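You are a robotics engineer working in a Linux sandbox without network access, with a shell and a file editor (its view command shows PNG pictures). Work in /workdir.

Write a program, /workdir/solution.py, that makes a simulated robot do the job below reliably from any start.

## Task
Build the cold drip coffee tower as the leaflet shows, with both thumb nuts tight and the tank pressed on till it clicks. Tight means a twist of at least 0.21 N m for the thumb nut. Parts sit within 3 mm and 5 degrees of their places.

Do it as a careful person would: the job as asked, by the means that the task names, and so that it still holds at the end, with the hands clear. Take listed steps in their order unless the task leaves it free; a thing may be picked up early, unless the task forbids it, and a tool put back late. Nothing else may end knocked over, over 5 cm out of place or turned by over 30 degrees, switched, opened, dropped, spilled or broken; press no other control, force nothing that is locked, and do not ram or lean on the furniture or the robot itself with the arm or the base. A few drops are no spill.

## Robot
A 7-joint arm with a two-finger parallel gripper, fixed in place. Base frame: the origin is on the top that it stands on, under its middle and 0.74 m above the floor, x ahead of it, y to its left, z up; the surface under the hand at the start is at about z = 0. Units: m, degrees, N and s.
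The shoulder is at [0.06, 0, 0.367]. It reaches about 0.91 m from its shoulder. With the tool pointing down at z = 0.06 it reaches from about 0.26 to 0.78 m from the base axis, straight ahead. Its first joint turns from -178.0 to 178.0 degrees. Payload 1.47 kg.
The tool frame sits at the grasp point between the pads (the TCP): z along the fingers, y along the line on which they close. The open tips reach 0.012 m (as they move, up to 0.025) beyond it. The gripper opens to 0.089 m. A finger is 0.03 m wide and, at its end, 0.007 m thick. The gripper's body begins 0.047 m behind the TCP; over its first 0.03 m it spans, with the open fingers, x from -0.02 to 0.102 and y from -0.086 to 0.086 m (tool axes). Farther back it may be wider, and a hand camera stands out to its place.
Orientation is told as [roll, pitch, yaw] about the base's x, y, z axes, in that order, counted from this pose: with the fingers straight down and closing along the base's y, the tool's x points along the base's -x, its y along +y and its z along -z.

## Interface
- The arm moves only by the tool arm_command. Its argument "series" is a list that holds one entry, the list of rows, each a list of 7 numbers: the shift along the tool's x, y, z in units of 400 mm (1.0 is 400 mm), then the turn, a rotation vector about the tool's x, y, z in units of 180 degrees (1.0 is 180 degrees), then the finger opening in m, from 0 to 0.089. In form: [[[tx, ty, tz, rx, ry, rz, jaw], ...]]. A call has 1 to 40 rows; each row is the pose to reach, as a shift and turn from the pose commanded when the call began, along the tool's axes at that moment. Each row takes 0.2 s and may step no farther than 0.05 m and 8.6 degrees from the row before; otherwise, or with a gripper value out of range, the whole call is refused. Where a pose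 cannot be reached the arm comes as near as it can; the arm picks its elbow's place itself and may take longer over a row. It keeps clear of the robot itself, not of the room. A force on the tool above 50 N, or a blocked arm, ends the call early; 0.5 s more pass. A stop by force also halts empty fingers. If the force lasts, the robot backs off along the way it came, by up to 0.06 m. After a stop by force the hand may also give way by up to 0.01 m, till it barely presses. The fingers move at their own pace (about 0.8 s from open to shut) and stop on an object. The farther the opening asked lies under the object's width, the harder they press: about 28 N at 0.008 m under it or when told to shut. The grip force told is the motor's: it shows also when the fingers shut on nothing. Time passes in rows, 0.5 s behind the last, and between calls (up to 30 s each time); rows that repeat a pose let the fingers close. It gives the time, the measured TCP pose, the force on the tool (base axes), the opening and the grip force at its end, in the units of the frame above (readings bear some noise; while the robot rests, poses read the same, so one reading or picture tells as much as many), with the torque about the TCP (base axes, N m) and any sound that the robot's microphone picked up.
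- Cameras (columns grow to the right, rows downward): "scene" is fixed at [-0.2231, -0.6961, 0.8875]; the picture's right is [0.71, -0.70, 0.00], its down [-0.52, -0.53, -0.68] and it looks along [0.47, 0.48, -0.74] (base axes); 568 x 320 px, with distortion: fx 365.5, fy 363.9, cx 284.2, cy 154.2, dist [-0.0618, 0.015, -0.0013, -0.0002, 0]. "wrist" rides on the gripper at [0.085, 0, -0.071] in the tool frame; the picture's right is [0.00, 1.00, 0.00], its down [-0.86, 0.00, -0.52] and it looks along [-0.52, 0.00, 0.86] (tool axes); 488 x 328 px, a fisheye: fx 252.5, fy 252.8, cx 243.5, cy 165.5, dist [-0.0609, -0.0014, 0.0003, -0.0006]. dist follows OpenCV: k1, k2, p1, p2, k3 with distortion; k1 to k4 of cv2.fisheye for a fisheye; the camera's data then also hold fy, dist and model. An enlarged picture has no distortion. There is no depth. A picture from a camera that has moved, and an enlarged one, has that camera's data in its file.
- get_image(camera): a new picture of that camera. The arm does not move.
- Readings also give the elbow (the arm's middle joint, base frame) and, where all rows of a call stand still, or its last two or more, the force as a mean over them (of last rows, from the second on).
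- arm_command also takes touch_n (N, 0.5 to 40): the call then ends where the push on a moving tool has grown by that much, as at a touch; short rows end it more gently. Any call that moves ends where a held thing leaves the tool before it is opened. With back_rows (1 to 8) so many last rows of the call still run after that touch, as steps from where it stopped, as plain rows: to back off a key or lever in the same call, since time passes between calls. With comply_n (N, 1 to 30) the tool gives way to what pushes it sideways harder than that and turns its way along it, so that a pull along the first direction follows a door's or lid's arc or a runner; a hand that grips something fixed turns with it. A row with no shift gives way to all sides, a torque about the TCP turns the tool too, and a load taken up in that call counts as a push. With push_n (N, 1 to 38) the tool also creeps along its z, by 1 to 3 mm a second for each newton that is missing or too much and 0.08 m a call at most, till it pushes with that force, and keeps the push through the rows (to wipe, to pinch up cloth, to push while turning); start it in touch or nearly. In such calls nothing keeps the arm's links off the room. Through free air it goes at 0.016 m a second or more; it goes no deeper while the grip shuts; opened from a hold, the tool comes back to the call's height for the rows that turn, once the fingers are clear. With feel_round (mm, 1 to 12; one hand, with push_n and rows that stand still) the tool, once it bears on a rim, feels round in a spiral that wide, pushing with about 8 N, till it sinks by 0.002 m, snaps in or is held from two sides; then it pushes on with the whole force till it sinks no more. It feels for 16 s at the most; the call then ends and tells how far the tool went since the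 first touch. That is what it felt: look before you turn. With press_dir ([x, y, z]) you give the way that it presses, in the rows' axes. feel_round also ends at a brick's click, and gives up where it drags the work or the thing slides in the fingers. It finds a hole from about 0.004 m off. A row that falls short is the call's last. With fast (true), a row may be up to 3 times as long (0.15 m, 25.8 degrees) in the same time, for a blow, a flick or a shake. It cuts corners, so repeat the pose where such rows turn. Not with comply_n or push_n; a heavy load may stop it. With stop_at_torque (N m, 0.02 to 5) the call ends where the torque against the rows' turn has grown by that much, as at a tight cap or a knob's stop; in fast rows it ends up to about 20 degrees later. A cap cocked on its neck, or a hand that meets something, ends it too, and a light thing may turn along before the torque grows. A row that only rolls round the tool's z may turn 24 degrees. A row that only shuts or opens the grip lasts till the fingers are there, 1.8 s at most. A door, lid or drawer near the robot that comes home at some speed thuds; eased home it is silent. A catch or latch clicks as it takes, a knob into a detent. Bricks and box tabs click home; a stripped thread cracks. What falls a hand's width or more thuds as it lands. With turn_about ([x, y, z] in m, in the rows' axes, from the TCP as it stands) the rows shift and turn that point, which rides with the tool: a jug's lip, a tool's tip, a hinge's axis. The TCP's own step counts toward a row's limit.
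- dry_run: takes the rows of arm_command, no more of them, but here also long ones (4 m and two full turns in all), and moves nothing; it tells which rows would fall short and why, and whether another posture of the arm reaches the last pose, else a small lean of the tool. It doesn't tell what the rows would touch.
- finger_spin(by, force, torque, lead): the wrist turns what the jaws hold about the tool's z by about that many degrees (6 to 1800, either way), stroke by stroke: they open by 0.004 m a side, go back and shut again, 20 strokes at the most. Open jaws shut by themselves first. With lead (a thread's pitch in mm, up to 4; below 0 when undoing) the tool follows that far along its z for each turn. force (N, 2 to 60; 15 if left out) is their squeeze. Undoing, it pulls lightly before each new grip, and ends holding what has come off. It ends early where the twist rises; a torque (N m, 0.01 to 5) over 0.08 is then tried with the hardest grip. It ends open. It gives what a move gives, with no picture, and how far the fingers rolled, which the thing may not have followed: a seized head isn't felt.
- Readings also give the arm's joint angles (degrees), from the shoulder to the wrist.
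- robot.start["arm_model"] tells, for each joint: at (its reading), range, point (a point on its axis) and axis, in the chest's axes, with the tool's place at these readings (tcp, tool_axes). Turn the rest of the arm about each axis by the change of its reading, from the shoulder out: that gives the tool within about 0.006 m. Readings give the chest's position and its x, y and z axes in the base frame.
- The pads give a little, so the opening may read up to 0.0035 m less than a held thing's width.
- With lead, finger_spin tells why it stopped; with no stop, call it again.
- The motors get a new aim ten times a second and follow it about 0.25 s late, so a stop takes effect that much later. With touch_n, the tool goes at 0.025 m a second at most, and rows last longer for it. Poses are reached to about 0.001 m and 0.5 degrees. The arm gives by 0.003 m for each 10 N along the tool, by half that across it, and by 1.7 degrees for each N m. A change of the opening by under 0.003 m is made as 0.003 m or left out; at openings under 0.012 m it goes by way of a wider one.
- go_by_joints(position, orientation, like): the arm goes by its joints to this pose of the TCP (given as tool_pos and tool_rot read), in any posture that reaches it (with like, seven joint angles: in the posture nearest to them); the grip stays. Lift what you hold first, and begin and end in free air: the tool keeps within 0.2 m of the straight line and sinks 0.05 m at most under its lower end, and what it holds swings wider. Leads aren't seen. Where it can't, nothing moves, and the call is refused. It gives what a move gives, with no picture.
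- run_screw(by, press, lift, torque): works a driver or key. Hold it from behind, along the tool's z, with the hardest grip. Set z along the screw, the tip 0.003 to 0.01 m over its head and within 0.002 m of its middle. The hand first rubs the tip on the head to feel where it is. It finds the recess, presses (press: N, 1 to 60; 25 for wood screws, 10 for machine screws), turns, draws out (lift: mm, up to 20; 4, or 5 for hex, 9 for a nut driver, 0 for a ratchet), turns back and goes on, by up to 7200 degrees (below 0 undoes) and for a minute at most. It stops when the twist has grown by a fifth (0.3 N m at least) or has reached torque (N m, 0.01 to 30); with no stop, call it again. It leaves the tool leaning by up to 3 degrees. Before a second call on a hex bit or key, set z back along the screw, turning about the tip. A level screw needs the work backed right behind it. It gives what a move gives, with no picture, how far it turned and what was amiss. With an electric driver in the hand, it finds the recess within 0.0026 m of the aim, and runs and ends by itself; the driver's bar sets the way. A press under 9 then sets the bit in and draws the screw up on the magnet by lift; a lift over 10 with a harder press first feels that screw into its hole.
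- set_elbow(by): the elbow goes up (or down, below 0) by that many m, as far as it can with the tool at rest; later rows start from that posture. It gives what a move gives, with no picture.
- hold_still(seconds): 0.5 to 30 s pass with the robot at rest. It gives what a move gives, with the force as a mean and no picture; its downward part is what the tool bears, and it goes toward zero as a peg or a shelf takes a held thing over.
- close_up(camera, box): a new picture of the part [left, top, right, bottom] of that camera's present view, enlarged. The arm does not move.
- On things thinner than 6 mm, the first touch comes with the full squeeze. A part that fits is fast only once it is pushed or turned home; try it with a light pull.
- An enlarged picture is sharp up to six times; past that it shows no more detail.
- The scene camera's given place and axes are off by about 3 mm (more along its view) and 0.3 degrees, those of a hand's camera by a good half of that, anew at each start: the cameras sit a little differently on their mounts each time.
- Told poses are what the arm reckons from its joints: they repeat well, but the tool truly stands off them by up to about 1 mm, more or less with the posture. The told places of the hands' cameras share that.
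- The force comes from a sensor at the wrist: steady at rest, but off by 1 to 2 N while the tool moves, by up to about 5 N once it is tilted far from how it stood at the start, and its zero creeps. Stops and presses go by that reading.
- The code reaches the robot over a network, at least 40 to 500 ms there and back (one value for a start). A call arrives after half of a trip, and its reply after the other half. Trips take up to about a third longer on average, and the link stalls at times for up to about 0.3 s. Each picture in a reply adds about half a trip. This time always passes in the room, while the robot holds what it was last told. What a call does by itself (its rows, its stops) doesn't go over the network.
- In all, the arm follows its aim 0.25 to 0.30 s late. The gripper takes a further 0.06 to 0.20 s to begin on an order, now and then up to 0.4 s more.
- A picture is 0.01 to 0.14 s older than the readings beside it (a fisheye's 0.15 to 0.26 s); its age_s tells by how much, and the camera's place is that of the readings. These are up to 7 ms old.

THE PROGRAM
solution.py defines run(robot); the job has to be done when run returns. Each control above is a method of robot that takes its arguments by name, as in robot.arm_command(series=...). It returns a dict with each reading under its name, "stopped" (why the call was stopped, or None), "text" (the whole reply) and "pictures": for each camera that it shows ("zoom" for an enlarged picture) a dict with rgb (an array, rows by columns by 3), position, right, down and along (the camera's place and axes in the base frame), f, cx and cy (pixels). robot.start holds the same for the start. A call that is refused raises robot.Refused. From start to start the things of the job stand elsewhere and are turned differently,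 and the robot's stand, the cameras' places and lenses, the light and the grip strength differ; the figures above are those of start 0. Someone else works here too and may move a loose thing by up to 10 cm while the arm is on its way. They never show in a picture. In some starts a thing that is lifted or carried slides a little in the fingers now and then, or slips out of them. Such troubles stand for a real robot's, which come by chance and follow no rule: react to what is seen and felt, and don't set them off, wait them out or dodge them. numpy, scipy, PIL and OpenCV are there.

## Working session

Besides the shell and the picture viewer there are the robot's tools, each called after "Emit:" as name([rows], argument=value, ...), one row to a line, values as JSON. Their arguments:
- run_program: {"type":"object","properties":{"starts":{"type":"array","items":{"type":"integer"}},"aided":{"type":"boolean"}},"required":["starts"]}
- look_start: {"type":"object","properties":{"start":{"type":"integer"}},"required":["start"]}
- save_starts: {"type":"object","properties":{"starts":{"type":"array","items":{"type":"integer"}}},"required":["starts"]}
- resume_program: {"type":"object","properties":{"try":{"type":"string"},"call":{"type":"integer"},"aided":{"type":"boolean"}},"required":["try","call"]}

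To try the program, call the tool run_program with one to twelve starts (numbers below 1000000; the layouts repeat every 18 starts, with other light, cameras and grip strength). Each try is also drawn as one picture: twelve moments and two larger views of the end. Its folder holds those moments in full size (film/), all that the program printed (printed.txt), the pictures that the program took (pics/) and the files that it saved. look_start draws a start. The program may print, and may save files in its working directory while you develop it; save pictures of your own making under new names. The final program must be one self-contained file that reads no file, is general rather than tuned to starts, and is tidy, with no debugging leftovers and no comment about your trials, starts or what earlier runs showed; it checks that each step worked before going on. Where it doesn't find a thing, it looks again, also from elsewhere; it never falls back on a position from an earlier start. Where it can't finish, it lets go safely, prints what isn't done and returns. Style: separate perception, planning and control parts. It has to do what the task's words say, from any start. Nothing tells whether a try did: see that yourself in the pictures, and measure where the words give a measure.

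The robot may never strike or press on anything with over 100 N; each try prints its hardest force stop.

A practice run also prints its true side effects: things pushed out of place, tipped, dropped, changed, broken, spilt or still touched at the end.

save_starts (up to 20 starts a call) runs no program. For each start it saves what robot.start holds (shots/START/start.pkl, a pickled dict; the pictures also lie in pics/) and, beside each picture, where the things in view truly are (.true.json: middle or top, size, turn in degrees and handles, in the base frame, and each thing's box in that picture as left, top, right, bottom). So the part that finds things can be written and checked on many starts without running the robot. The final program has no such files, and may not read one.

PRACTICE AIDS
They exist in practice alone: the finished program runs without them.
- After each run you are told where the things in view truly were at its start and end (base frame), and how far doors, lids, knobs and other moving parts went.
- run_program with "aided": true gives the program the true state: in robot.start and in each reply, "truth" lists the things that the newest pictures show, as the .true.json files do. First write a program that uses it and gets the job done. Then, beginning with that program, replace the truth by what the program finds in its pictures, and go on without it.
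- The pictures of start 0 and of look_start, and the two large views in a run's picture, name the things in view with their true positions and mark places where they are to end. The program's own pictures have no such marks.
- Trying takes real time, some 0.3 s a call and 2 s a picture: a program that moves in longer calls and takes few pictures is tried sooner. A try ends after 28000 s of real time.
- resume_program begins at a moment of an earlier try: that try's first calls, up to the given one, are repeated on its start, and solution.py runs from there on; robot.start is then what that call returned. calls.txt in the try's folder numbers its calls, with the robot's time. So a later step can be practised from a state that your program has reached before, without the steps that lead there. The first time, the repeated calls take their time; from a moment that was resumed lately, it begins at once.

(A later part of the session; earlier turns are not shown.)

Emit:
run_program(starts=[183,187,191,181,175,178,180,189], aided=true)

```text
start 183: the program ran to its end; ended at 1827 s after 1107 calls; force stops 0; side effects: none; picture: runs/037_start183/film.png
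truly, at the start (base frame, m): drip tower base middle [0.298, -0.111, 0.122], turned -84.0 degrees; long sleeve middle [0.433, 0.317, 0.063], turned -90.0 degrees; short sleeve middle [0.455, 0.062, 0.038], turned -85.0 degrees; rod collar middle [0.514, 0.179, 0.004], turned 65.0 degrees; long sleeve middle [0.433, 0.247, 0.063], turned -90.0 degrees; short sleeve middle [0.266, 0.344, 0.038], turned 34.0 degrees; rod collar middle [0.31, 0.211, 0.004], turned 65.0 degrees; wide hole shelf middle [0.158, 0.182, 0.025], turned -92.0 degrees; small hole shelf middle [0.246, 0.178, 0.025], turned -92.0 degrees; small carafe middle [0.176, -0.195, 0.037], turned 19.0 degrees; grounds cup middle [0.007, -0.384, 0.033], turned -12.0 degrees; stem filter middle [0.082, -0.297, 0.038], turned -139.0 degrees; drip valve middle [0.42, -0.108, 0.02], turned -25.0 degrees; tank lid middle [0.381, -0.375, 0.015], turned 138.0 degrees; thumb nut middle [0.404, 0.023, 0.008], turned -85.0 degrees; thumb nut middle [0.131, 0.309, 0.008], turned -8.0 degrees
truly, at the end (base frame, m): drip tower base middle [0.297, -0.11, 0.122], turned -84.0 degrees; long sleeve middle [0.291, -0.041, 0.075], turned -137.0 degrees; rod collar middle [0.305, -0.18, 0.226], turned 11.0 degrees; short sleeve middle [0.29, -0.041, 0.175], turned -63.0 degrees; rod collar middle [0.291, -0.04, 0.226], turned 51.0 degrees; wide hole shelf middle [0.297, -0.11, 0.132], turned 96.0 degrees; small hole shelf middle [0.298, -0.11, 0.217], turned 96.0 degrees; small carafe middle [0.297, -0.111, 0.059], turned 24.0 degrees; grounds cup middle [0.297, -0.11, 0.142], turned 43.0 degrees; stem filter middle [0.297, -0.111, 0.151], turned -112.0 degrees; drip valve middle [0.42, -0.108, 0.02], turned -25.0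 degrees; thumb nut middle [0.291, -0.041, 0.239], turned 174.0 degrees; thumb nut middle [0.304, -0.18, 0.237], turned -167.0 degrees; water tank middle [0.288, -0.321, 0.028], turned 83.0 degrees; leaflet middle [0.584, -0.108, 0.133], turned -90.0 degrees; shelf rest middle [0.202, 0.18, 0.01], turned -92.0 degrees
Trying again: the wide-hole shelf is not held so that it can be put in its place.
Trying again: the wide-hole shelf is not where it was.
Trying again: the wide-hole shelf has slid in the fingers.
Trying again: forced drop.
Trying again: forced drop.
Trying again: the thumb nut is not where it was.
           ~~~~~~~~~~~~~~^^^^^
  File "solution.py", line 2012, in look
    return self.camera.zoom(thing.skin(0.01), 0.012)
           ~~~~~~~~~~~~~~~~^^^^^^^^^^^^^^^^^^^^^^^^^
  File "solution.py", line 1304, in zoom
    self.arm.rest()
    ~~~~~~~~~~~~~^^
  File "solution.py", line 1792, in rest
    self._read(self.robot.hold_still(seconds=0.5))
               ~~~~~~~~~~~~~~~~~~~~~^^^^^^^^^^^^^
  File "solution.py", line 2534, in call
    if _tm.time()-s.t0>3500: raise RuntimeError('wall time cap')
                             ^^^^^^^^^^^^^^^^^^^^^^^^^^^^^^^^^^^
RuntimeError: wall time cap

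start 187: the program ran to its end; ended at 2140 s after 1323 calls; force stops 0; side effects: none; picture: runs/037_start187/film.png
truly, at the start (base frame, m): drip tower base middle [0.413, -0.117, 0.122], turned 24.0 degrees; long sleeve middle [0.742, 0.13, 0.063], turned -135.0 degrees; short sleeve middle [0.684, -0.056, 0.038], turned 151.0 degrees; rod collar middle [0.55, 0.181, 0.004], turned -121.0 degrees; long sleeve middle [0.693, 0.08, 0.063], turned -135.0 degrees; short sleeve middle [0.542, 0.045, 0.048], turned 65.0 degrees; rod collar middle [0.844, 0.072, 0.004], turned 172.0 degrees; wide hole shelf middle [0.325, 0.184, 0.025], turned -119.0 degrees; small hole shelf middle [0.402, 0.142, 0.025], turned -119.0 degrees; small carafe middle [0.067, -0.192, 0.037], turned 155.0 degrees; grounds cup middle [0.224, 0.003, 0.033], turned 143.0 degrees; stem filter middle [0.169, 0.107, 0.038], turned -57.0 degrees; drip valve middle [0.001, -0.281, 0.02], turned -179.0 degrees; tank lid middle [0.187, -0.263, 0.015], turned -165.0 degrees; thumb nut middle [0.721, -0.016, 0.008], turned 154.0 degrees; thumb nut middle [0.672, 0.138, 0.018], turned -14.0 degrees
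truly, at the end (base frame, m): drip tower base middle [0.413, -0.118, 0.122], turned 23.0 degrees; long sleeve middle [0.478, -0.09, 0.075], turned 136.0 degrees; short sleeve middle [0.349, -0.145, 0.174], turned 61.0 degrees; rod collar middle [0.349, -0.146, 0.226], turned -142.0 degrees; long sleeve middle [0.349, -0.146, 0.074], turned -69.0 degrees; short sleeve middle [0.477, -0.09, 0.175], turned 74.0 degrees; rod collar middle [0.478, -0.09, 0.226], turned -4.0 degrees; wide hole shelf middle [0.414, -0.118, 0.132], turned -157.0 degrees; small hole shelf middle [0.413, -0.118, 0.217], turned -157.0 degrees; small carafe middle [0.413, -0.119, 0.059], turned -151.0 degrees; grounds cup middle [0.414, -0.118, 0.142], turned 163.0 degrees; stem filter middle [0.415, -0.119, 0.151], turned -62.0 degrees; drip valve middle [0.001, -0.281, 0.02], turned -179.0 degrees; tank lid middle [0.187, -0.263, 0.015], turned -165.0 degrees; thumb nut middle [0.349, -0.145, 0.237], turned 135.0 degrees; thumb nut middle [0.463, -0.067, 0.037], turned 176.0 degrees
Trying again: forced drop.
Trying again: forced drop.
Trying again: the fingers did not close on the collar.
Trying again: the fingers did not close on the collar.
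Trying again: the fingers did not close on the collar.
Trying again: the fingers did not close on the collar.
Trying again: forced drop.
Trying again: the arm was stopped: stopped in row 3: the held thing left the tool; the commanded pose is now the measured one.
Trying again: the thumb nut is not where it was.
Trying again: the thumb nut is not where it was.
Trying again: the thumb nut is not where it was.
Trying again: the thumb nut is not where it was.
Trying again: the thumb nut is not where it was.
Trying again: the thumb nut is not where it was.
Trying again: the thumb nut is not where it was.
self,*a,**k)
           ~~^^^^^^^^^^^^^
  File "solution.py", line 1764, in _swing
    if self._by_joints(stop):
       ~~~~~~~~~~~~~~~^^^^^^
  File "solution.py", line 2570, in g
    try: r=fn(self,*a,**k)
           ~~^^^^^^^^^^^^^
  File "solution.py", line 1751, in _by_joints
    reply = self.robot.go_by_joints(position=target[:3, 3].tolist(), orientation=angles.tolist(), like=joints.tolist())
  File "solution.py", line 2534, in call
    if _tm.time()-s.t0>3500: raise RuntimeError('wall time cap')
                             ^^^^^^^^^^^^^^^^^^^^^^^^^^^^^^^^^^^
RuntimeError: wall time cap

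start 191: the program ran to its end; ended at 2015 s after 1049 calls; force stops 0; side effects: none; picture: runs/037_start191/film.png
truly, at the start (base frame, m): drip tower base middle [0.14, -0.231, 0.122], turned 138.0 degrees; long sleeve middle [0.601, -0.011, 0.063], turned -135.0 degrees; short sleeve middle [0.324, -0.112, 0.038], turned -26.0 degrees; long sleeve middle [0.552, -0.061, 0.063], turned -135.0 degrees; short sleeve middle [0.542, 0.12, 0.038], turned 90.0 degrees; rod collar middle [0.483, 0.131, 0.004], turned 48.0 degrees; wide hole shelf middle [0.327, 0.118, 0.025], turned -163.0 degrees; small hole shelf middle [0.352, 0.034, 0.025], turned -163.0 degrees; small carafe middle [0.15, -0.607, 0.037], turned 70.0 degrees; grounds cup middle [-0.124, -0.525, 0.033], turned 38.0 degrees; stem filter middle [-0.017, -0.361, 0.038], turned -56.0 degrees; drip valve middle [0.098, -0.405, 0.02], turned 138.0 degrees; tank lid middle [0.0, -0.537, 0.015], turned 121.0 degrees; thumb nut middle [0.559, -0.149, 0.008], turned -73.0 degrees; thumb nut middle [0.491, -0.134, 0.018], turned 87.0 degrees; water tank middle [-0.234, -0.334, 0.028], turned 155.0 degrees
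truly, at the end (base frame, m): drip tower base middle [0.142, -0.23, 0.122], turned 138.0 degrees; long sleeve middle [0.091, -0.184, 0.075], turned 153.0 degrees; short sleeve middle [0.194, -0.278, 0.174], turned -83.0 degrees; rod collar middle [0.091, -0.184, 0.226], turned 68.0 degrees; long sleeve middle [0.194, -0.278, 0.074], turned -124.0 degrees; short sleeve middle [0.091, -0.183, 0.175], turned -20.0 degrees; rod collar middle [0.194, -0.278, 0.226], turned -56.0 degrees; wide hole shelf middle [0.143, -0.231, 0.132], turned -42.0 degrees; small hole shelf middle [0.143, -0.231, 0.217], turned 138.0 degrees; small carafe middle [0.141, -0.23, 0.059], turned 158.0 degrees; grounds cup middle [0.143, -0.23, 0.142], turned 85.0 degrees; stem filter middle [0.142, -0.23, 0.151], turned 71.0 degrees; drip valve middle [0.098, -0.405, 0.02], turned 138.0 degrees; tank lid middle [0.0, -0.537, 0.015], turned 121.0 degrees; thumb nut middle [0.091, -0.183, 0.24], turned 74.0 degrees; thumb nut middle [0.194, -0.278, 0.237], turned -75.0 degrees
Trying again: forced drop.
Trying again: forced drop.
Trying again: forced drop.
           ~~~~~~~~~~~~~~^^^^^
  File "solution.py", line 2012, in look
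    return self.camera.zoom(thing.skin(0.01), 0.012)
           ~~~~~~~~~~~~~~~~^^^^^^^^^^^^^^^^^^^^^^^^^
  File "solution.py", line 1304, in zoom
    self.arm.rest()
    ~~~~~~~~~~~~~^^
  File "solution.py", line 1792, in rest
    self._read(self.robot.hold_still(seconds=0.5))
               ~~~~~~~~~~~~~~~~~~~~~^^^^^^^^^^^^^
  File "solution.py", line 2534, in call
    if _tm.time()-s.t0>3500: raise RuntimeError('wall time cap')
                             ^^^^^^^^^^^^^^^^^^^^^^^^^^^^^^^^^^^
RuntimeError: wall time cap

start 181: the program ran to its end; ended at 1834 s after 1000 calls; force stops 0; side effects: drip valve is still touched; picture: runs/037_start181/film.png
truly, at the start (base frame, m): drip tower base middle [0.268, -0.253, 0.122], turned -88.0 degrees; long sleeve middle [0.418, 0.098, 0.063], turned -90.0 degrees; short sleeve middle [0.497, 0.067, 0.038], turned -150.0 degrees; rod collar middle [0.384, 0.19, 0.004], turned 113.0 degrees; long sleeve middle [0.417, 0.028, 0.063], turned -90.0 degrees; short sleeve middle [0.403, -0.016, 0.048], turned -65.0 degrees; wide hole shelf middle [0.183, 0.011, 0.025], turned -97.0 degrees; small hole shelf middle [0.27, 0.0, 0.025], turned -97.0 degrees; small carafe middle [0.033, -0.344, 0.037], turned 152.0 degrees; grounds cup middle [0.405, -0.412, 0.033], turned 94.0 degrees; stem filter middle [0.216, -0.513, 0.038], turned 172.0 degrees; drip valve middle [0.217, -0.619, 0.02], turned 151.0 degrees; tank lid middle [0.278, -0.716, 0.015], turned -158.0 degrees; thumb nut middle [0.418, -0.319, 0.008], turned -134.0 degrees; thumb nut middle [0.37, 0.102, 0.018], turned 132.0 degrees; water tank middle [0.331, -0.51, 0.028], turned -142.0 degrees
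truly, at the end (base frame, m): drip tower base middle [0.269, -0.252, 0.122], turned -88.0 degrees; long sleeve middle [0.267, -0.183, 0.074], turned -126.0 degrees; short sleeve middle [0.271, -0.323, 0.174], turned 174.0 degrees; rod collar middle [0.271, -0.322, 0.226], turned 6.0 degrees; long sleeve middle [0.271, -0.323, 0.074], turned -98.0 degrees; short sleeve middle [0.266, -0.182, 0.174], turned -125.0 degrees; rod collar middle [0.267, -0.182, 0.226], turned 150.0 degrees; wide hole shelf middle [0.269, -0.253, 0.132], turned 92.0 degrees; small hole shelf middle [0.269, -0.253, 0.217], turned 92.0 degrees; small carafe middle [0.268, -0.253, 0.059], turned 175.0 degrees; grounds cup middle [0.269, -0.253, 0.142], turned 76.0 degrees; stem filter middle [0.268, -0.253, 0.151], turned -176.0 degrees; drip valve middle [0.268, -0.252, 0.229], turned -178.0 degrees; tank lid middle [0.278, -0.716, 0.015], turned -158.0 degrees; thumb nut middle [0.271, -0.322, 0.237], turned -175.0 degrees; thumb nut middle [0.266, -0.182, 0.237], turned 47.0 degrees
Trying again: the carafe slipped out of the fingers.
Trying again: forced drop.
Trying again: forced drop.
Trying again: forced drop.
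^^
  File "solution.py", line 2146, in lower
    if drop > 0.002 and self.arm.line(shifted(self.arm.aim, -Z * drop), step, touch_n=touch):
                        ~~~~~~~~~~~~~^^^^^^^^^^^^^^^^^^^^^^^^^^^^^^^^^^^^^^^^^^^^^^^^^^^^^^^
  File "solution.py", line 1727, in line
    if self._read(self.robot.arm_command(series=[rows], **how)):
                  ~~~~~~~~~~~~~~~~~~~~~~^^^^^^^^^^^^^^^^^^^^^^
  File "solution.py", line 2534, in call
    if _tm.time()-s.t0>3500: raise RuntimeError('wall time cap')
                             ^^^^^^^^^^^^^^^^^^^^^^^^^^^^^^^^^^^
RuntimeError: wall time cap

start 175: the program ran to its end; ended at 1780 s after 1090 calls; force stops 0; side effects: none; picture: runs/037_start175/film.png
truly, at the start (base frame, m): drip tower base middle [0.26, -0.065, 0.122], turned -101.0 degrees; long sleeve middle [0.433, 0.317, 0.063], turned -90.0 degrees; short sleeve middle [0.129, 0.3, 0.038], turned -69.0 degrees; rod collar middle [0.189, 0.304, 0.004], turned -157.0 degrees; long sleeve middle [0.433, 0.247, 0.063], turned -90.0 degrees; short sleeve middle [0.414, 0.382, 0.038], turned 12.0 degrees; rod collar middle [0.551, 0.175, 0.004], turned 65.0 degrees; wide hole shelf middle [0.164, 0.168, 0.025], turned -86.0 degrees; small hole shelf middle [0.252, 0.175, 0.025], turned -86.0 degrees; small carafe middle [0.381, -0.12, 0.037], turned 85.0 degrees; grounds cup middle [0.216, -0.331, 0.033], turned 170.0 degrees; stem filter middle [0.447, -0.367, 0.038], turned -66.0 degrees; drip valve middle [0.062, -0.357, 0.02], turned 34.0 degrees; tank lid middle [0.394, -0.275, 0.015], turned -46.0 degrees; thumb nut middle [0.375, -0.038, 0.008], turned 148.0 degrees; thumb nut middle [0.442, 0.007, 0.008], turned -119.0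 degrees
truly, at the end (base frame, m): drip tower base middle [0.259, -0.066, 0.122], turned -102.0 degrees; long sleeve middle [0.274, 0.003, 0.075], turned -162.0 degrees; short sleeve middle [0.273, 0.003, 0.175], turned -126.0 degrees; rod collar middle [0.273, 0.002, 0.226], turned 160.0 degrees; long sleeve middle [0.244, -0.134, 0.074], turned -130.0 degrees; short sleeve middle [0.243, -0.134, 0.174], turned -33.0 degrees; rod collar middle [0.243, -0.135, 0.226], turned -36.0 degrees; wide hole shelf middle [0.259, -0.065, 0.132], turned 78.0 degrees; small hole shelf middle [0.258, -0.066, 0.217], turned 78.0 degrees; small carafe middle [0.259, -0.066, 0.059], turned 150.0 degrees; grounds cup middle [0.26, -0.065, 0.142], turned -173.0 degrees; drip valve middle [0.062, -0.357, 0.02], turned 34.0 degrees; tank lid middle [0.394, -0.275, 0.015], turned -46.0 degrees; thumb nut middle [0.273, 0.003, 0.24], turned -164.0 degrees; thumb nut middle [0.244, -0.134, 0.237], turned 124.0 degrees; water tank middle [0.295, -0.485, 0.028], turned -53.0 degrees
Trying again: the wide-hole shelf is not held so that it can be put in its place.
Trying again: the wide-hole shelf is not where it was.
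Trying again: forced drop.
Trying again: forced drop.
Trying again: forced drop.
Trying again: the arm finds no way.
           ~~~~~~~~~~~~~~^^^^^
  File "solution.py", line 2012, in look
    return self.camera.zoom(thing.skin(0.01), 0.012)
           ~~~~~~~~~~~~~~~~^^^^^^^^^^^^^^^^^^^^^^^^^
  File "solution.py", line 1304, in zoom
    self.arm.rest()
    ~~~~~~~~~~~~~^^
  File "solution.py", line 1792, in rest
    self._read(self.robot.hold_still(seconds=0.5))
               ~~~~~~~~~~~~~~~~~~~~~^^^^^^^^^^^^^
  File "solution.py", line 2534, in call
    if _tm.time()-s.t0>3500: raise RuntimeError('wall time cap')
                             ^^^^^^^^^^^^^^^^^^^^^^^^^^^^^^^^^^^
RuntimeError: wall time cap

start 178: the program ran to its end; ended at 2483 s after 1230 calls; force stops 0; side effects: none; picture: runs/037_start178/film.png
truly, at the start (base frame, m): drip tower base middle [0.343, 0.17, 0.122], turned 5.0 degrees; long sleeve middle [0.427, 0.589, 0.063], turned -92.0 degrees; short sleeve middle [0.286, 0.386, 0.01], turned 84.0 degrees; rod collar middle [0.492, 0.647, 0.004], turned 143.0 degrees; long sleeve middle [0.425, 0.519, 0.063], turned -92.0 degrees; short sleeve middle [0.467, 0.463, 0.038], turned -120.0 degrees; rod collar middle [0.199, 0.498, 0.004], turned 155.0 degrees; wide hole shelf middle [0.077, 0.364, 0.025], turned -113.0 degrees; small hole shelf middle [0.158, 0.33, 0.025], turned -113.0 degrees; small carafe middle [0.187, 0.103, 0.037], turned 22.0 degrees; grounds cup middle [0.389, 0.046, 0.033], turned -160.0 degrees; stem filter middle [0.2, -0.237, 0.038], turned -117.0 degrees; drip valve middle [0.416, 0.315, 0.02], turned 102.0 degrees; tank lid middle [0.419, -0.195, 0.015], turned 61.0 degrees;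 thumb nut middle [0.332, 0.596, 0.013], turned -71.0 degrees; thumb nut middle [0.518, 0.482, 0.008], turned 96.0 degrees
truly, at the end (base frame, m): drip tower base middle [0.344, 0.17, 0.122], turned 6.0 degrees; long sleeve middle [0.414, 0.178, 0.075], turned -2.0 degrees; short sleeve middle [0.286, 0.386, 0.01], turned 84.0 degrees; rod collar middle [0.492, 0.647, 0.004], turned 143.0 degrees; long sleeve middle [0.275, 0.162, 0.075], turned 19.0 degrees; short sleeve middle [0.467, 0.463, 0.038], turned -120.0 degrees; rod collar middle [0.199, 0.498, 0.004], turned 155.0 degrees; wide hole shelf middle [0.345, 0.17, 0.132], turned -174.0 degrees; small hole shelf middle [0.158, 0.33, 0.025], turned -113.0 degrees; small carafe middle [0.345, 0.17, 0.059], turned 58.0 degrees; grounds cup middle [0.391, 0.098, 0.032], turned -145.0 degrees; stem filter middle [0.2, -0.237, 0.038], turned -117.0 degrees; drip valve middle [0.416, 0.315, 0.02], turned 102.0 degrees; tank lid middle [0.419, -0.195, 0.015], turned 61.0 degrees; thumb nut middle [0.332, 0.596, 0.013], turned -71.0 degrees; thumb nut middle [0.518, 0.482, 0.008], turned 96.0 degrees
Trying again: forced drop.
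Trying again: the grounds cup is not to be found.
Trying again: the grounds cup is not to be found.
Trying again: the grounds cup is not to be found.
Trying again: the grounds cup is not to be found.
Trying again: the grounds cup is not to be found.
self,*a,**k)
           ~~^^^^^^^^^^^^^
  File "solution.py", line 1764, in _swing
    if self._by_joints(stop):
       ~~~~~~~~~~~~~~~^^^^^^
  File "solution.py", line 2570, in g
    try: r=fn(self,*a,**k)
           ~~^^^^^^^^^^^^^
  File "solution.py", line 1751, in _by_joints
    reply = self.robot.go_by_joints(position=target[:3, 3].tolist(), orientation=angles.tolist(), like=joints.tolist())
  File "solution.py", line 2534, in call
    if _tm.time()-s.t0>3500: raise RuntimeError('wall time cap')
                             ^^^^^^^^^^^^^^^^^^^^^^^^^^^^^^^^^^^
RuntimeError: wall time cap

start 180: the program ran to its end; ended at 1797 s after 1170 calls; force stops 0; side effects: drip filter is still touched; picture: runs/037_start180/film.png
truly, at the start (base frame, m): drip tower base middle [0.288, -0.136, 0.122], turned 6.0 degrees; long sleeve middle [0.433, 0.217, 0.063], turned -90.0 degrees; short sleeve middle [0.226, 0.234, 0.038], turned 131.0 degrees; rod collar middle [0.31, 0.28, 0.004], turned 12.0 degrees; long sleeve middle [0.433, 0.147, 0.063], turned -90.0 degrees; short sleeve middle [0.326, 0.072, 0.038], turned -84.0 degrees; rod collar middle [0.39, 0.209, 0.014], turned 26.0 degrees; wide hole shelf middle [0.174, 0.05, 0.025], turned -96.0 degrees; small hole shelf middle [0.261, 0.041, 0.025], turned -96.0 degrees; small carafe middle [0.261, -0.36, 0.037], turned 158.0 degrees; grounds cup middle [0.306, -0.65, 0.033], turned -175.0 degrees; stem filter middle [0.263, -0.515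, 0.038], turned 104.0 degrees; drip valve middle [0.155, -0.29, 0.02], turned -180.0 degrees; tank lid middle [0.106, -0.38, 0.015], turned 102.0 degrees; thumb nut middle [0.523, 0.137, 0.008], turned -123.0 degrees; thumb nut middle [0.344, -0.026, 0.009], turned -122.0 degrees
truly, at the end (base frame, m): drip tower base middle [0.288, -0.135, 0.122], turned 6.0 degrees; long sleeve middle [0.359, -0.127, 0.074], turned -150.0 degrees; short sleeve middle [0.226, 0.234, 0.038], turned 131.0 degrees; rod collar middle [0.31, 0.28, 0.004], turned 12.0 degrees; long sleeve middle [0.219, -0.143, 0.074], turned -137.0 degrees; short sleeve middle [0.326, 0.072, 0.038], turned -84.0 degrees; rod collar middle [0.39, 0.209, 0.014], turned 26.0 degrees; wide hole shelf middle [0.289, -0.136, 0.132], turned 6.0 degrees; small hole shelf middle [0.261, 0.041, 0.025], turned -96.0 degrees; small carafe middle [0.289, -0.136, 0.059], turned -151.0 degrees; grounds cup middle [0.29, -0.136, 0.144], turned 142.0 degrees; stem filter middle [0.29, -0.137, 0.215], turned 55.0 degrees; drip valve middle [0.155, -0.29, 0.02], turned -180.0 degrees; tank lid middle [0.106, -0.38, 0.015], turned 102.0 degrees; thumb nut middle [0.523, 0.137, 0.008], turned -123.0 degrees; thumb nut middle [0.344, -0.025, 0.009], turned -122.0 degrees
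Trying again: the carafe is not where it was.
Trying again: forced drop.
Trying again: the grounds cup stands aside from where it was expected.
Trying again: forced drop.
Trying again: the stem filter does not go onto its seat.
Trying again: the stem filter does not go onto its seat.
^^
  File "solution.py", line 2146, in lower
    if drop > 0.002 and self.arm.line(shifted(self.arm.aim, -Z * drop), step, touch_n=touch):
                        ~~~~~~~~~~~~~^^^^^^^^^^^^^^^^^^^^^^^^^^^^^^^^^^^^^^^^^^^^^^^^^^^^^^^
  File "solution.py", line 1727, in line
    if self._read(self.robot.arm_command(series=[rows], **how)):
                  ~~~~~~~~~~~~~~~~~~~~~~^^^^^^^^^^^^^^^^^^^^^^
  File "solution.py", line 2534, in call
    if _tm.time()-s.t0>3500: raise RuntimeError('wall time cap')
                             ^^^^^^^^^^^^^^^^^^^^^^^^^^^^^^^^^^^
RuntimeError: wall time cap

start 189: the program ran to its end; ended at 1783 s after 1058 calls; force stops 0; side effects: none; picture: runs/037_start189/film.png
truly, at the start (base frame, m): drip tower base middle [0.257, -0.187, 0.122], turned 132.0 degrees; long sleeve middle [0.633, 0.01, 0.063], turned -132.0 degrees; short sleeve middle [0.403, -0.136, 0.038], turned -8.0 degrees; rod collar middle [0.634, 0.086, 0.004], turned 118.0 degrees; long sleeve middle [0.586, -0.042, 0.063], turned -132.0 degrees; short sleeve middle [0.782, 0.019, 0.038], turned 171.0 degrees; rod collar middle [0.628, -0.143, 0.004], turned -96.0 degrees; wide hole shelf middle [0.32, 0.164, 0.025], turned -168.0 degrees; small hole shelf middle [0.338, 0.078, 0.025], turned -168.0 degrees; small carafe middle [0.095, -0.262, 0.037], turned -79.0 degrees; grounds cup middle [0.021, -0.521, 0.033], turned -77.0 degrees; stem filter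 middle [0.108, -0.458, 0.038], turned 67.0 degrees; drip valve middle [0.354, -0.086, 0.02], turned -175.0 degrees; tank lid middle [-0.121, -0.24, 0.015], turned 55.0 degrees; thumb nut middle [0.592, 0.206, 0.008], turned 163.0 degrees; thumb nut middle [0.42, -0.198, 0.008], turned -167.0 degrees
truly, at the end (base frame, m): drip tower base middle [0.255, -0.187, 0.122], turned 131.0 degrees; long sleeve middle [0.209, -0.135, 0.075], turned 87.0 degrees; short sleeve middle [0.301, -0.24, 0.174], turned -55.0 degrees; rod collar middle [0.301, -0.241, 0.226], turned 24.0 degrees; long sleeve middle [0.302, -0.24, 0.074], turned -136.0 degrees; short sleeve middle [0.21, -0.135, 0.175], turned -27.0 degrees; rod collar middle [0.21, -0.135, 0.226], turned 139.0 degrees; wide hole shelf middle [0.256, -0.188, 0.132], turned 131.0 degrees; small hole shelf middle [0.256, -0.188, 0.217], turned 131.0 degrees; small carafe middle [0.255, -0.187, 0.059], turned -68.0 degrees; grounds cup middle [0.256, -0.187, 0.142], turned -5.0 degrees; stem filter middle [0.256, -0.187, 0.151], turned 79.0 degrees; drip valve middle [0.354, -0.086, 0.02], turned -175.0 degrees; tank lid middle [-0.121, -0.24, 0.015], turned 55.0 degrees; thumb nut middle [0.209, -0.135, 0.238], turned -75.0 degrees; thumb nut middle [0.301, -0.24, 0.237], turned 112.0 degrees
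Trying again: forced drop.
           ~~~~~~~~~~~~~~^^^^^
  File "solution.py", line 2012, in look
    return self.camera.zoom(thing.skin(0.01), 0.012)
           ~~~~~~~~~~~~~~~~^^^^^^^^^^^^^^^^^^^^^^^^^
  File "solution.py", line 1304, in zoom
    self.arm.rest()
    ~~~~~~~~~~~~~^^
  File "solution.py", line 1792, in rest
    self._read(self.robot.hold_still(seconds=0.5))
               ~~~~~~~~~~~~~~~~~~~~~^^^^^^^^^^^^^
  File "solution.py", line 2534, in call
    if _tm.time()-s.t0>3500: raise RuntimeError('wall time cap')
                             ^^^^^^^^^^^^^^^^^^^^^^^^^^^^^^^^^^^
RuntimeError: wall time cap
```

```bash
cd /workdir; for s in 178; do grep '^#' runs/037_start$s/log.txt | sed -n '/FORCED DROP/,$p' | cut -c1-230 | head -40; done; echo; grep '^#' runs/037_start180/log.txt | sed -n '/FORCED DROP/,$p' | grep -v 'identify\|guess' | cut -c1-200 | tail -62
```

```text
# FORCED DROP grounds cup [387.5, 46.3, 152.8] t0.0 y-165.0
# RECOVER Trouble forced drop
# guess 0.3s 1 False grounds cup [280.1, 191.2, 55.0] t0.0 y0.0 d104
# d105 identify 1.4s [280.0, 191.0, 55.0] 
# guess 0.4s 1 False grounds cup [391.7, 86.6, 33.0] t0.0 y-0.0 d106
# d107 identify 2.0s [392.0, 87.0, 33.0] 
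# guess 1.2s 1 True grounds cup [391.1, 106.7, 33.0] t180.0 y180.0 d108
# d109 identify 7.8s [391.0, 107.0, 33.0] 
# long shots 2.0s grounds cup [397.3, 98.4, 25.9] t78.0 y79.6
# d110 identify 6.4s [397.0, 98.0, 26.0] 
# guess 0.3s 3 False something [399.2, 75.7, 5.0] t0.0 y-0.0; something [404.4, 102.5, 5.0] t0.0 y-0.0 d111
# d112 identify 2.7s [399.0, 76.0, 5.0] 
# d113 identify 3.0s [404.0, 102.0, 5.0] 
# guess 1.0s 1 False grounds cup [397.4, 87.7, 33.0] t0.0 y-0.0 d114
# d115 identify 3.1s [397.0, 88.0, 33.0] 
# guess 0.9s 1 False grounds cup [391.0, 105.1, 33.0] t0.0 y-0.0 d116
# d117 identify 4.4s [391.0, 105.0, 33.0] 
# guess 1.9s 1 True grounds cup [429.8, 141.8, 55.0] t180.0 y-180.0 d118
# d119 identify 1.5s [430.0, 142.0, 55.0] 
# long shots 3.2s 
# guess 0.5s 3 False something [22.3, 188.4, 5.0] t0.0 y0.0; something [51.1, 171.4, 5.0] t0.0 y-0.0; something [388.2, 67.5, 5.0] t0.0 y-0.0 
# d120 identify 1.6s [388.0, 68.0, 5.0] 
# d121 identify 0.7s [51.0, 171.0, 5.0] 
# d122 identify 0.7s [22.0, 188.0, 5.0] 
# guess 1.1s 1 False grounds cup [391.1, 89.4, 33.0] t0.0 y-0.0 d123
# d124 identify 6.5s [391.0, 89.0, 33.0] 
# guess 1.1s 1 False  d125
# guess 2.4s 1 True grounds cup [381.3, 203.1, 47.9] t78.0 y-86.7 d126
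# d127 identify 4.7s [381.0, 203.0, 48.0] 
# long shots 3.8s 
# guess 0.6s 3 False something [18.3, 178.2, 5.0] t0.0 y-0.0; something [49.6, 167.5, 5.0] t0.0 y0.0; something [-25.2, 174.6, 5.0] t0.0 y-0.0 
# d128 identify 0.9s [50.0, 168.0, 5.0] 
# d129 identify 0.9s [18.0, 178.0, 5.0] 
# d130 identify 0.9s [-25.0, 175.0, 5.0] 
# guess 0.4s 1 False  d131
# guess 0.4s 1 False  d132
# guess 1.4s 1 True grounds cup [392.2, 96.8, 25.9] t78.0 y96.0 d133
# d134 identify 4.2s [392.0, 97.0, 26.0] 
# long shots 2.4s grounds cup [298.8, 123.1, 47.9] t78.0 y-174.3
# d135 identify 2.0s [299.0, 123.0, 48.0] 

# d222 _fit_held w1.21 ev0.94 len0.32 d [-0.1, 0.3, 0.2] 0.0deg stem filter [280.9, -300.1, 158.5] t0.2 y126.4  TRUE [('stem filter', [0.28, -0.3, 0.159], 0)]
# d223 tipped w1.22 ev0.94 len0.32 d [-0.3, 0.6, -0.3] 0.1deg stem filter [280.7, -299.9, 158.0] t0.3 y126.4  TRUE [('stem filter', [0.28, -0.3, 0.159], 0)]
# d224 tipped w1.18 ev0.90 len0.33 d [-2.9, 3.9, 8.0] 1.5deg stem filter [278.0, -296.6, 153.3] t1.6 y126.4  TRUE [('stem filter', [0.28, -0.3, 0.159], 0)]
# d225 _fit_held w1.20 ev0.93 len0.32 d [-0.2, 0.9, 0.6] 0.0deg stem filter [280.9, -300.1, 158.6] t0.3 y126.4  TRUE [('stem filter', [0.28, -0.3, 0.159], 0)]
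# in hand [-0.9, 0.3, 88.7] [-0.003, -0.004, -1.0]
# move 0.1s stem filter [280.0, -300.0, 38.0] t0.0 y126.3 hold 0 room 60.0 spot None
# d226 _sight w1.39 ev0.95 len0.34 d [0.8, -0.5, 0.1] 0.0deg stem filter [280.8, -300.5, 38.1] t0.0 y126.3  TRUE [('stem filter', [0.28, -0.3, 0.038], 0)]
# d227 _sight w1.31 ev0.93 len0.35 d [1.0, -0.2, -0.6] 0.0deg stem filter [281.0, -300.2, 37.4] t0.0 y126.3  TRUE [('stem filter', [0.28, -0.3, 0.038], 0)]
# d228 _gripped w1.16 ev0.89 len0.33 d [0.1, -0.4, 0.0] 0.0deg stem filter [281.2, -300.5, 38.0] t0.0 y126.3  TRUE [('stem filter', [0.28, -0.3, 0.038], 0)]
# d229 tipped w1.18 ev0.90 len0.33 d [-0.1, 0.1, -0.1] 0.2deg stem filter [281.2, -300.4, 37.9] t0.2 y126.3  TRUE [('stem filter', [0.28, -0.3, 0.038], 0)]
# d230 tipped w1.18 ev0.89 len0.33 d [-2.8, 3.7, 8.0] 1.5deg stem filter [278.5, -296.8, 33.0] t1.5 y126.3  TRUE [('stem filter', [0.28, -0.3, 0.038], 0)]
# d231 _fit_held w1.18 ev0.91 len0.33 d [-0.0, 0.1, 0.1] 0.0deg stem filter [280.6, -300.2, 157.1] t0.0 y126.3  TRUE [('stem filter', [0.28, -0.3, 0.157], 0)]
# d232 tipped w1.21 ev0.93 len0.33 d [-0.6, 0.8, -1.0] 0.6deg stem filter [280.1, -299.5, 156.0] t0.6 y126.3  TRUE [('stem filter', [0.28, -0.3, 0.157], 0)]
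# d233 tipped w1.18 ev0.90 len0.33 d [-2.8, 3.8, 7.8] 1.7deg stem filter [277.9, -296.5, 151.8] t1.7 y126.3  TRUE [('stem filter', [0.28, -0.3, 0.157], 0)]
# d234 _fit_held w1.19 ev0.91 len0.33 d [-0.1, 0.1, 0.1] 0.0deg stem filter [280.5, -300.1, 157.0] t0.2 y126.3  TRUE [('stem filter', [0.28, -0.3, 0.157], 0)]
# in hand [-1.0, 0.3, 89.7] [0.004, -0.002, -1.0]
# d235 _sight_seat w0.91 ev0.75 len0.40 d [-0.0, -0.0, 0.3] 0.0deg grounds cup [289.7, -135.9, 141.7] t0.0 y6.3  TRUE [('drip tower base', [0.288, -0.135, 0.122], 0), ('wide hole shelf', [0.289, -0.13
# d236 _fit_held w1.21 ev0.87 len0.33 d [-0.1, 0.0, 0.1] 0.0deg stem filter [306.4, -99.3, 311.3] t0.2 y156.4  TRUE [('stem filter', [0.306, -0.099, 0.311], 0)]
# d237 tipped w1.22 ev0.88 len0.33 d [-0.6, 0.2, -0.7] 0.3deg stem filter [305.9, -99.1, 310.5] t0.5 y156.4  TRUE [('stem filter', [0.306, -0.099, 0.311], 0)]
# d238 tipped w1.25 ev0.91 len0.33 d [-3.2, 1.5, 9.3] 0.8deg stem filter [303.2, -97.8, 307.4] t1.0 y156.4  TRUE [('stem filter', [0.306, -0.099, 0.311], 0)]
# d239 _fit_held w1.21 ev0.87 len0.33 d [-0.2, 0.0, 0.1] 0.0deg stem filter [306.2, -99.2, 311.2] t0.4 y156.4  TRUE [('stem filter', [0.306, -0.099, 0.311], 0)]
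# in hand [-1.0, 0.3, 89.7] [0.004, -0.002, -1.0]
# insert False [0.4, 2.0, 62.0]
# d240 _sight_seat w0.90 ev0.76 len0.39 d [0.1, 0.0, -0.1] 0.0deg grounds cup [289.8, -135.9, 141.3] t0.0 y6.3  TRUE [('drip tower base', [0.288, -0.135, 0.122], 0), ('wide hole shelf', [0.289, -0.136
# d241 _fit_held w1.25 ev0.90 len0.32 d [-1.1, 0.7, 0.9] 0.0deg stem filter [305.8, -98.6, 311.9] t0.2 y156.4  TRUE [('stem filter', [0.306, -0.099, 0.313], 0)]
# d242 tipped w1.28 ev0.92 len0.32 d [-3.1, 1.9, -1.1] 0.2deg stem filter [303.7, -97.5, 309.9] t0.4 y156.4  TRUE [('stem filter', [0.306, -0.099, 0.313], 0)]
# d243 tipped w1.12 ev0.79 len0.32 d [-4.4, 2.1, 8.0] 0.9deg stem filter [302.4, -97.3, 306.0] t0.7 y156.4  TRUE [('stem filter', [0.306, -0.099, 0.313], 0)]
# d244 _fit_held w1.24 ev0.89 len0.32 d [-1.1, 0.7, 0.9] 0.0deg stem filter [305.7, -98.6, 311.8] t0.4 y156.4  TRUE [('stem filter', [0.306, -0.099, 0.313], 0)]
# in hand [-2.3, 0.1, 88.8] [0.004, -0.002, -1.0]
# insert False [0.3, 2.9, 62.7]
# RECOVER Trouble the stem filter does not go onto its seat
# d245 _fit_held w1.22 ev0.94 len0.32 d [-0.1, 0.2, 0.2] 0.0deg stem filter [280.5, -300.2, 158.4] t0.3 y126.3  TRUE [('stem filter', [0.28, -0.301, 0.16], 0)]
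# d246 tipped w1.21 ev0.94 len0.33 d [-0.1, 0.2, 0.5] 0.3deg stem filter [280.6, -300.2, 158.8] t0.4 y126.2  TRUE [('stem filter', [0.28, -0.301, 0.16], 0)]
# d247 tipped w1.15 ev0.87 len0.33 d [-2.7, 3.5, 8.4] 1.2deg stem filter [278.0, -296.9, 153.6] t1.2 y126.2  TRUE [('stem filter', [0.28, -0.301, 0.16], 0)]
# d248 _fit_held w1.22 ev0.94 len0.33 d [-0.8, 1.5, 1.2] 0.0deg stem filter [280.4, -300.0, 158.4] t0.3 y126.2  TRUE [('stem filter', [0.28, -0.301, 0.16], 0)]
# in hand [-2.3, 0.1, 88.8] [0.004, -0.002, -1.0]
# move 0.1s stem filter [280.0, -300.0, 38.0] t0.0 y126.3 hold 0 room 60.0 spot None
# d249 _sight w1.39 ev0.95 len0.34 d [1.0, -0.8, -0.0] 0.0deg stem filter [281.0, -300.8, 38.0] t0.0 y126.3  TRUE [('stem filter', [0.28, -0.301, 0.038], 0)]
# d250 _sight w1.19 ev0.81 len0.35 d [1.5, -0.3, -0.2] 0.0deg stem filter [281.5, -300.3, 37.8] t0.0 y126.3  TRUE [('stem filter', [0.28, -0.301, 0.038], 0)]
# d251 _gripped w1.15 ev0.87 len0.32 d [-0.1, -0.5, 0.0] 0.0deg stem filter [281.8, -300.5, 38.0] t0.0 y126.3  TRUE [('stem filter', [0.281, -0.3, 0.038], 1)]
# d252 tipped w1.14 ev0.87 len0.32 d [-0.7, 0.9, -1.3] 1.0deg stem filter [281.1, -299.6, 36.7] t1.0 y126.3  TRUE [('stem filter', [0.281, -0.3, 0.038], 1)]
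# d253 tipped w1.12 ev0.84 len0.33 d [-2.4, 3.2, 9.0] 1.1deg stem filter [279.4, -297.3, 34.0] t1.1 y126.3  TRUE [('stem filter', [0.281, -0.3, 0.038], 1)]
# d254 _fit_held w1.16 ev0.88 len0.32 d [-0.3, 0.0, 0.1] 0.0deg stem filter [281.1, -300.1, 158.0] t0.1 y126.3  TRUE [('stem filter', [0.281, -0.3, 0.158], 1)]
# d255 tipped w1.18 ev0.90 len0.32 d [-1.1, 1.3, -1.7] 0.5deg stem filter [280.3, -298.8, 156.2] t0.5 y126.3  TRUE [('stem filter', [0.281, -0.3, 0.158], 1)]
# d256 tipped w1.15 ev0.88 len0.33 d [-2.7, 3.4, 8.6] 1.3deg stem filter [278.7, -296.7, 153.5] t1.3 y126.3  TRUE [('stem filter', [0.281, -0.3, 0.158], 1)]
# d257 _fit_held w1.15 ev0.88 len0.32 d [-0.3, -0.0, 0.1] 0.0deg stem filter [280.4, -299.2, 156.7] t1.0 y126.3  TRUE [('stem filter', [0.281, -0.3, 0.158], 1)]
# in hand [-0.5, 0.4, 89.7] [-0.002, -0.001, -1.0]
# d258 _sight_seat w0.91 ev0.75 len0.40 d [0.1, -0.3, 0.5] 0.0deg grounds cup [289.9, -136.1, 141.9] t0.0 y6.3  TRUE [('drip tower base', [0.288, -0.135, 0.122], 0), ('wide hole shelf', [0.289, -0.136
# d259 _fit_held w1.19 ev0.85 len0.32 d [-0.3, -0.1, 0.2] 0.0deg stem filter [306.3, -99.3, 311.3] t0.1 y156.2  TRUE [('stem filter', [0.306, -0.099, 0.311], 1)]
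# d260 tipped w1.21 ev0.87 len0.32 d [-2.8, 1.2, -2.7] 0.3deg stem filter [303.8, -98.0, 308.4] t0.4 y156.2  TRUE [('stem filter', [0.306, -0.099, 0.311], 1)]
# d261 tipped w1.20 ev0.86 len0.32 d [-3.3, 1.4, 9.6] 0.8deg stem filter [303.3, -97.8, 307.7] t0.8 y156.2  TRUE [('stem filter', [0.306, -0.099, 0.311], 1)]
# d262 _fit_held w1.13 ev0.80 len0.33 d [-0.2, -0.1, 0.1] 0.0deg stem filter [305.4, -98.8, 309.9] t1.0 y156.2  TRUE [('stem filter', [0.306, -0.099, 0.311], 1)]
# in hand [-0.5, 0.4, 89.7] [-0.002, -0.001, -1.0]
# insert False [0.4, 2.3, 63.2]
# d263 _sight_seat w0.91 ev0.75 len0.40 d [0.1, 0.0, 0.2] 0.0deg grounds cup [290.0, -136.1, 141.6] t0.0 y6.3  TRUE [('drip tower base', [0.288, -0.135, 0.122], 0), ('wide hole shelf', [0.289, -0.136,
# d264 _fit_held w1.25 ev0.90 len0.32 d [-0.3, 0.5, 0.4] 0.0deg stem filter [306.4, -98.8, 311.9] t0.1 y156.2  TRUE [('stem filter', [0.306, -0.099, 0.312], 0)]
# d265 tipped w1.27 ev0.92 len0.33 d [-2.9, 1.9, -2.6] 0.4deg stem filter [303.8, -97.4, 308.9] t0.4 y156.2  TRUE [('stem filter', [0.306, -0.099, 0.312], 0)]
# d266 tipped w1.10 ev0.77 len0.33 d [-4.0, 2.0, 6.9] 0.7deg stem filter [302.7, -97.3, 305.4] t0.8 y156.2  TRUE [('stem filter', [0.306, -0.099, 0.312], 0)]
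# d267 _fit_held w1.20 ev0.86 len0.33 d [-0.3, 0.5, 0.3] 0.0deg stem filter [305.4, -98.3, 310.5] t1.0 y156.2  TRUE [('stem filter', [0.306, -0.099, 0.312], 0)]
# in hand [-1.1, 0.1, 89.3] [-0.002, -0.001, -1.0]
# Traceback (most recent call last):
# END
```

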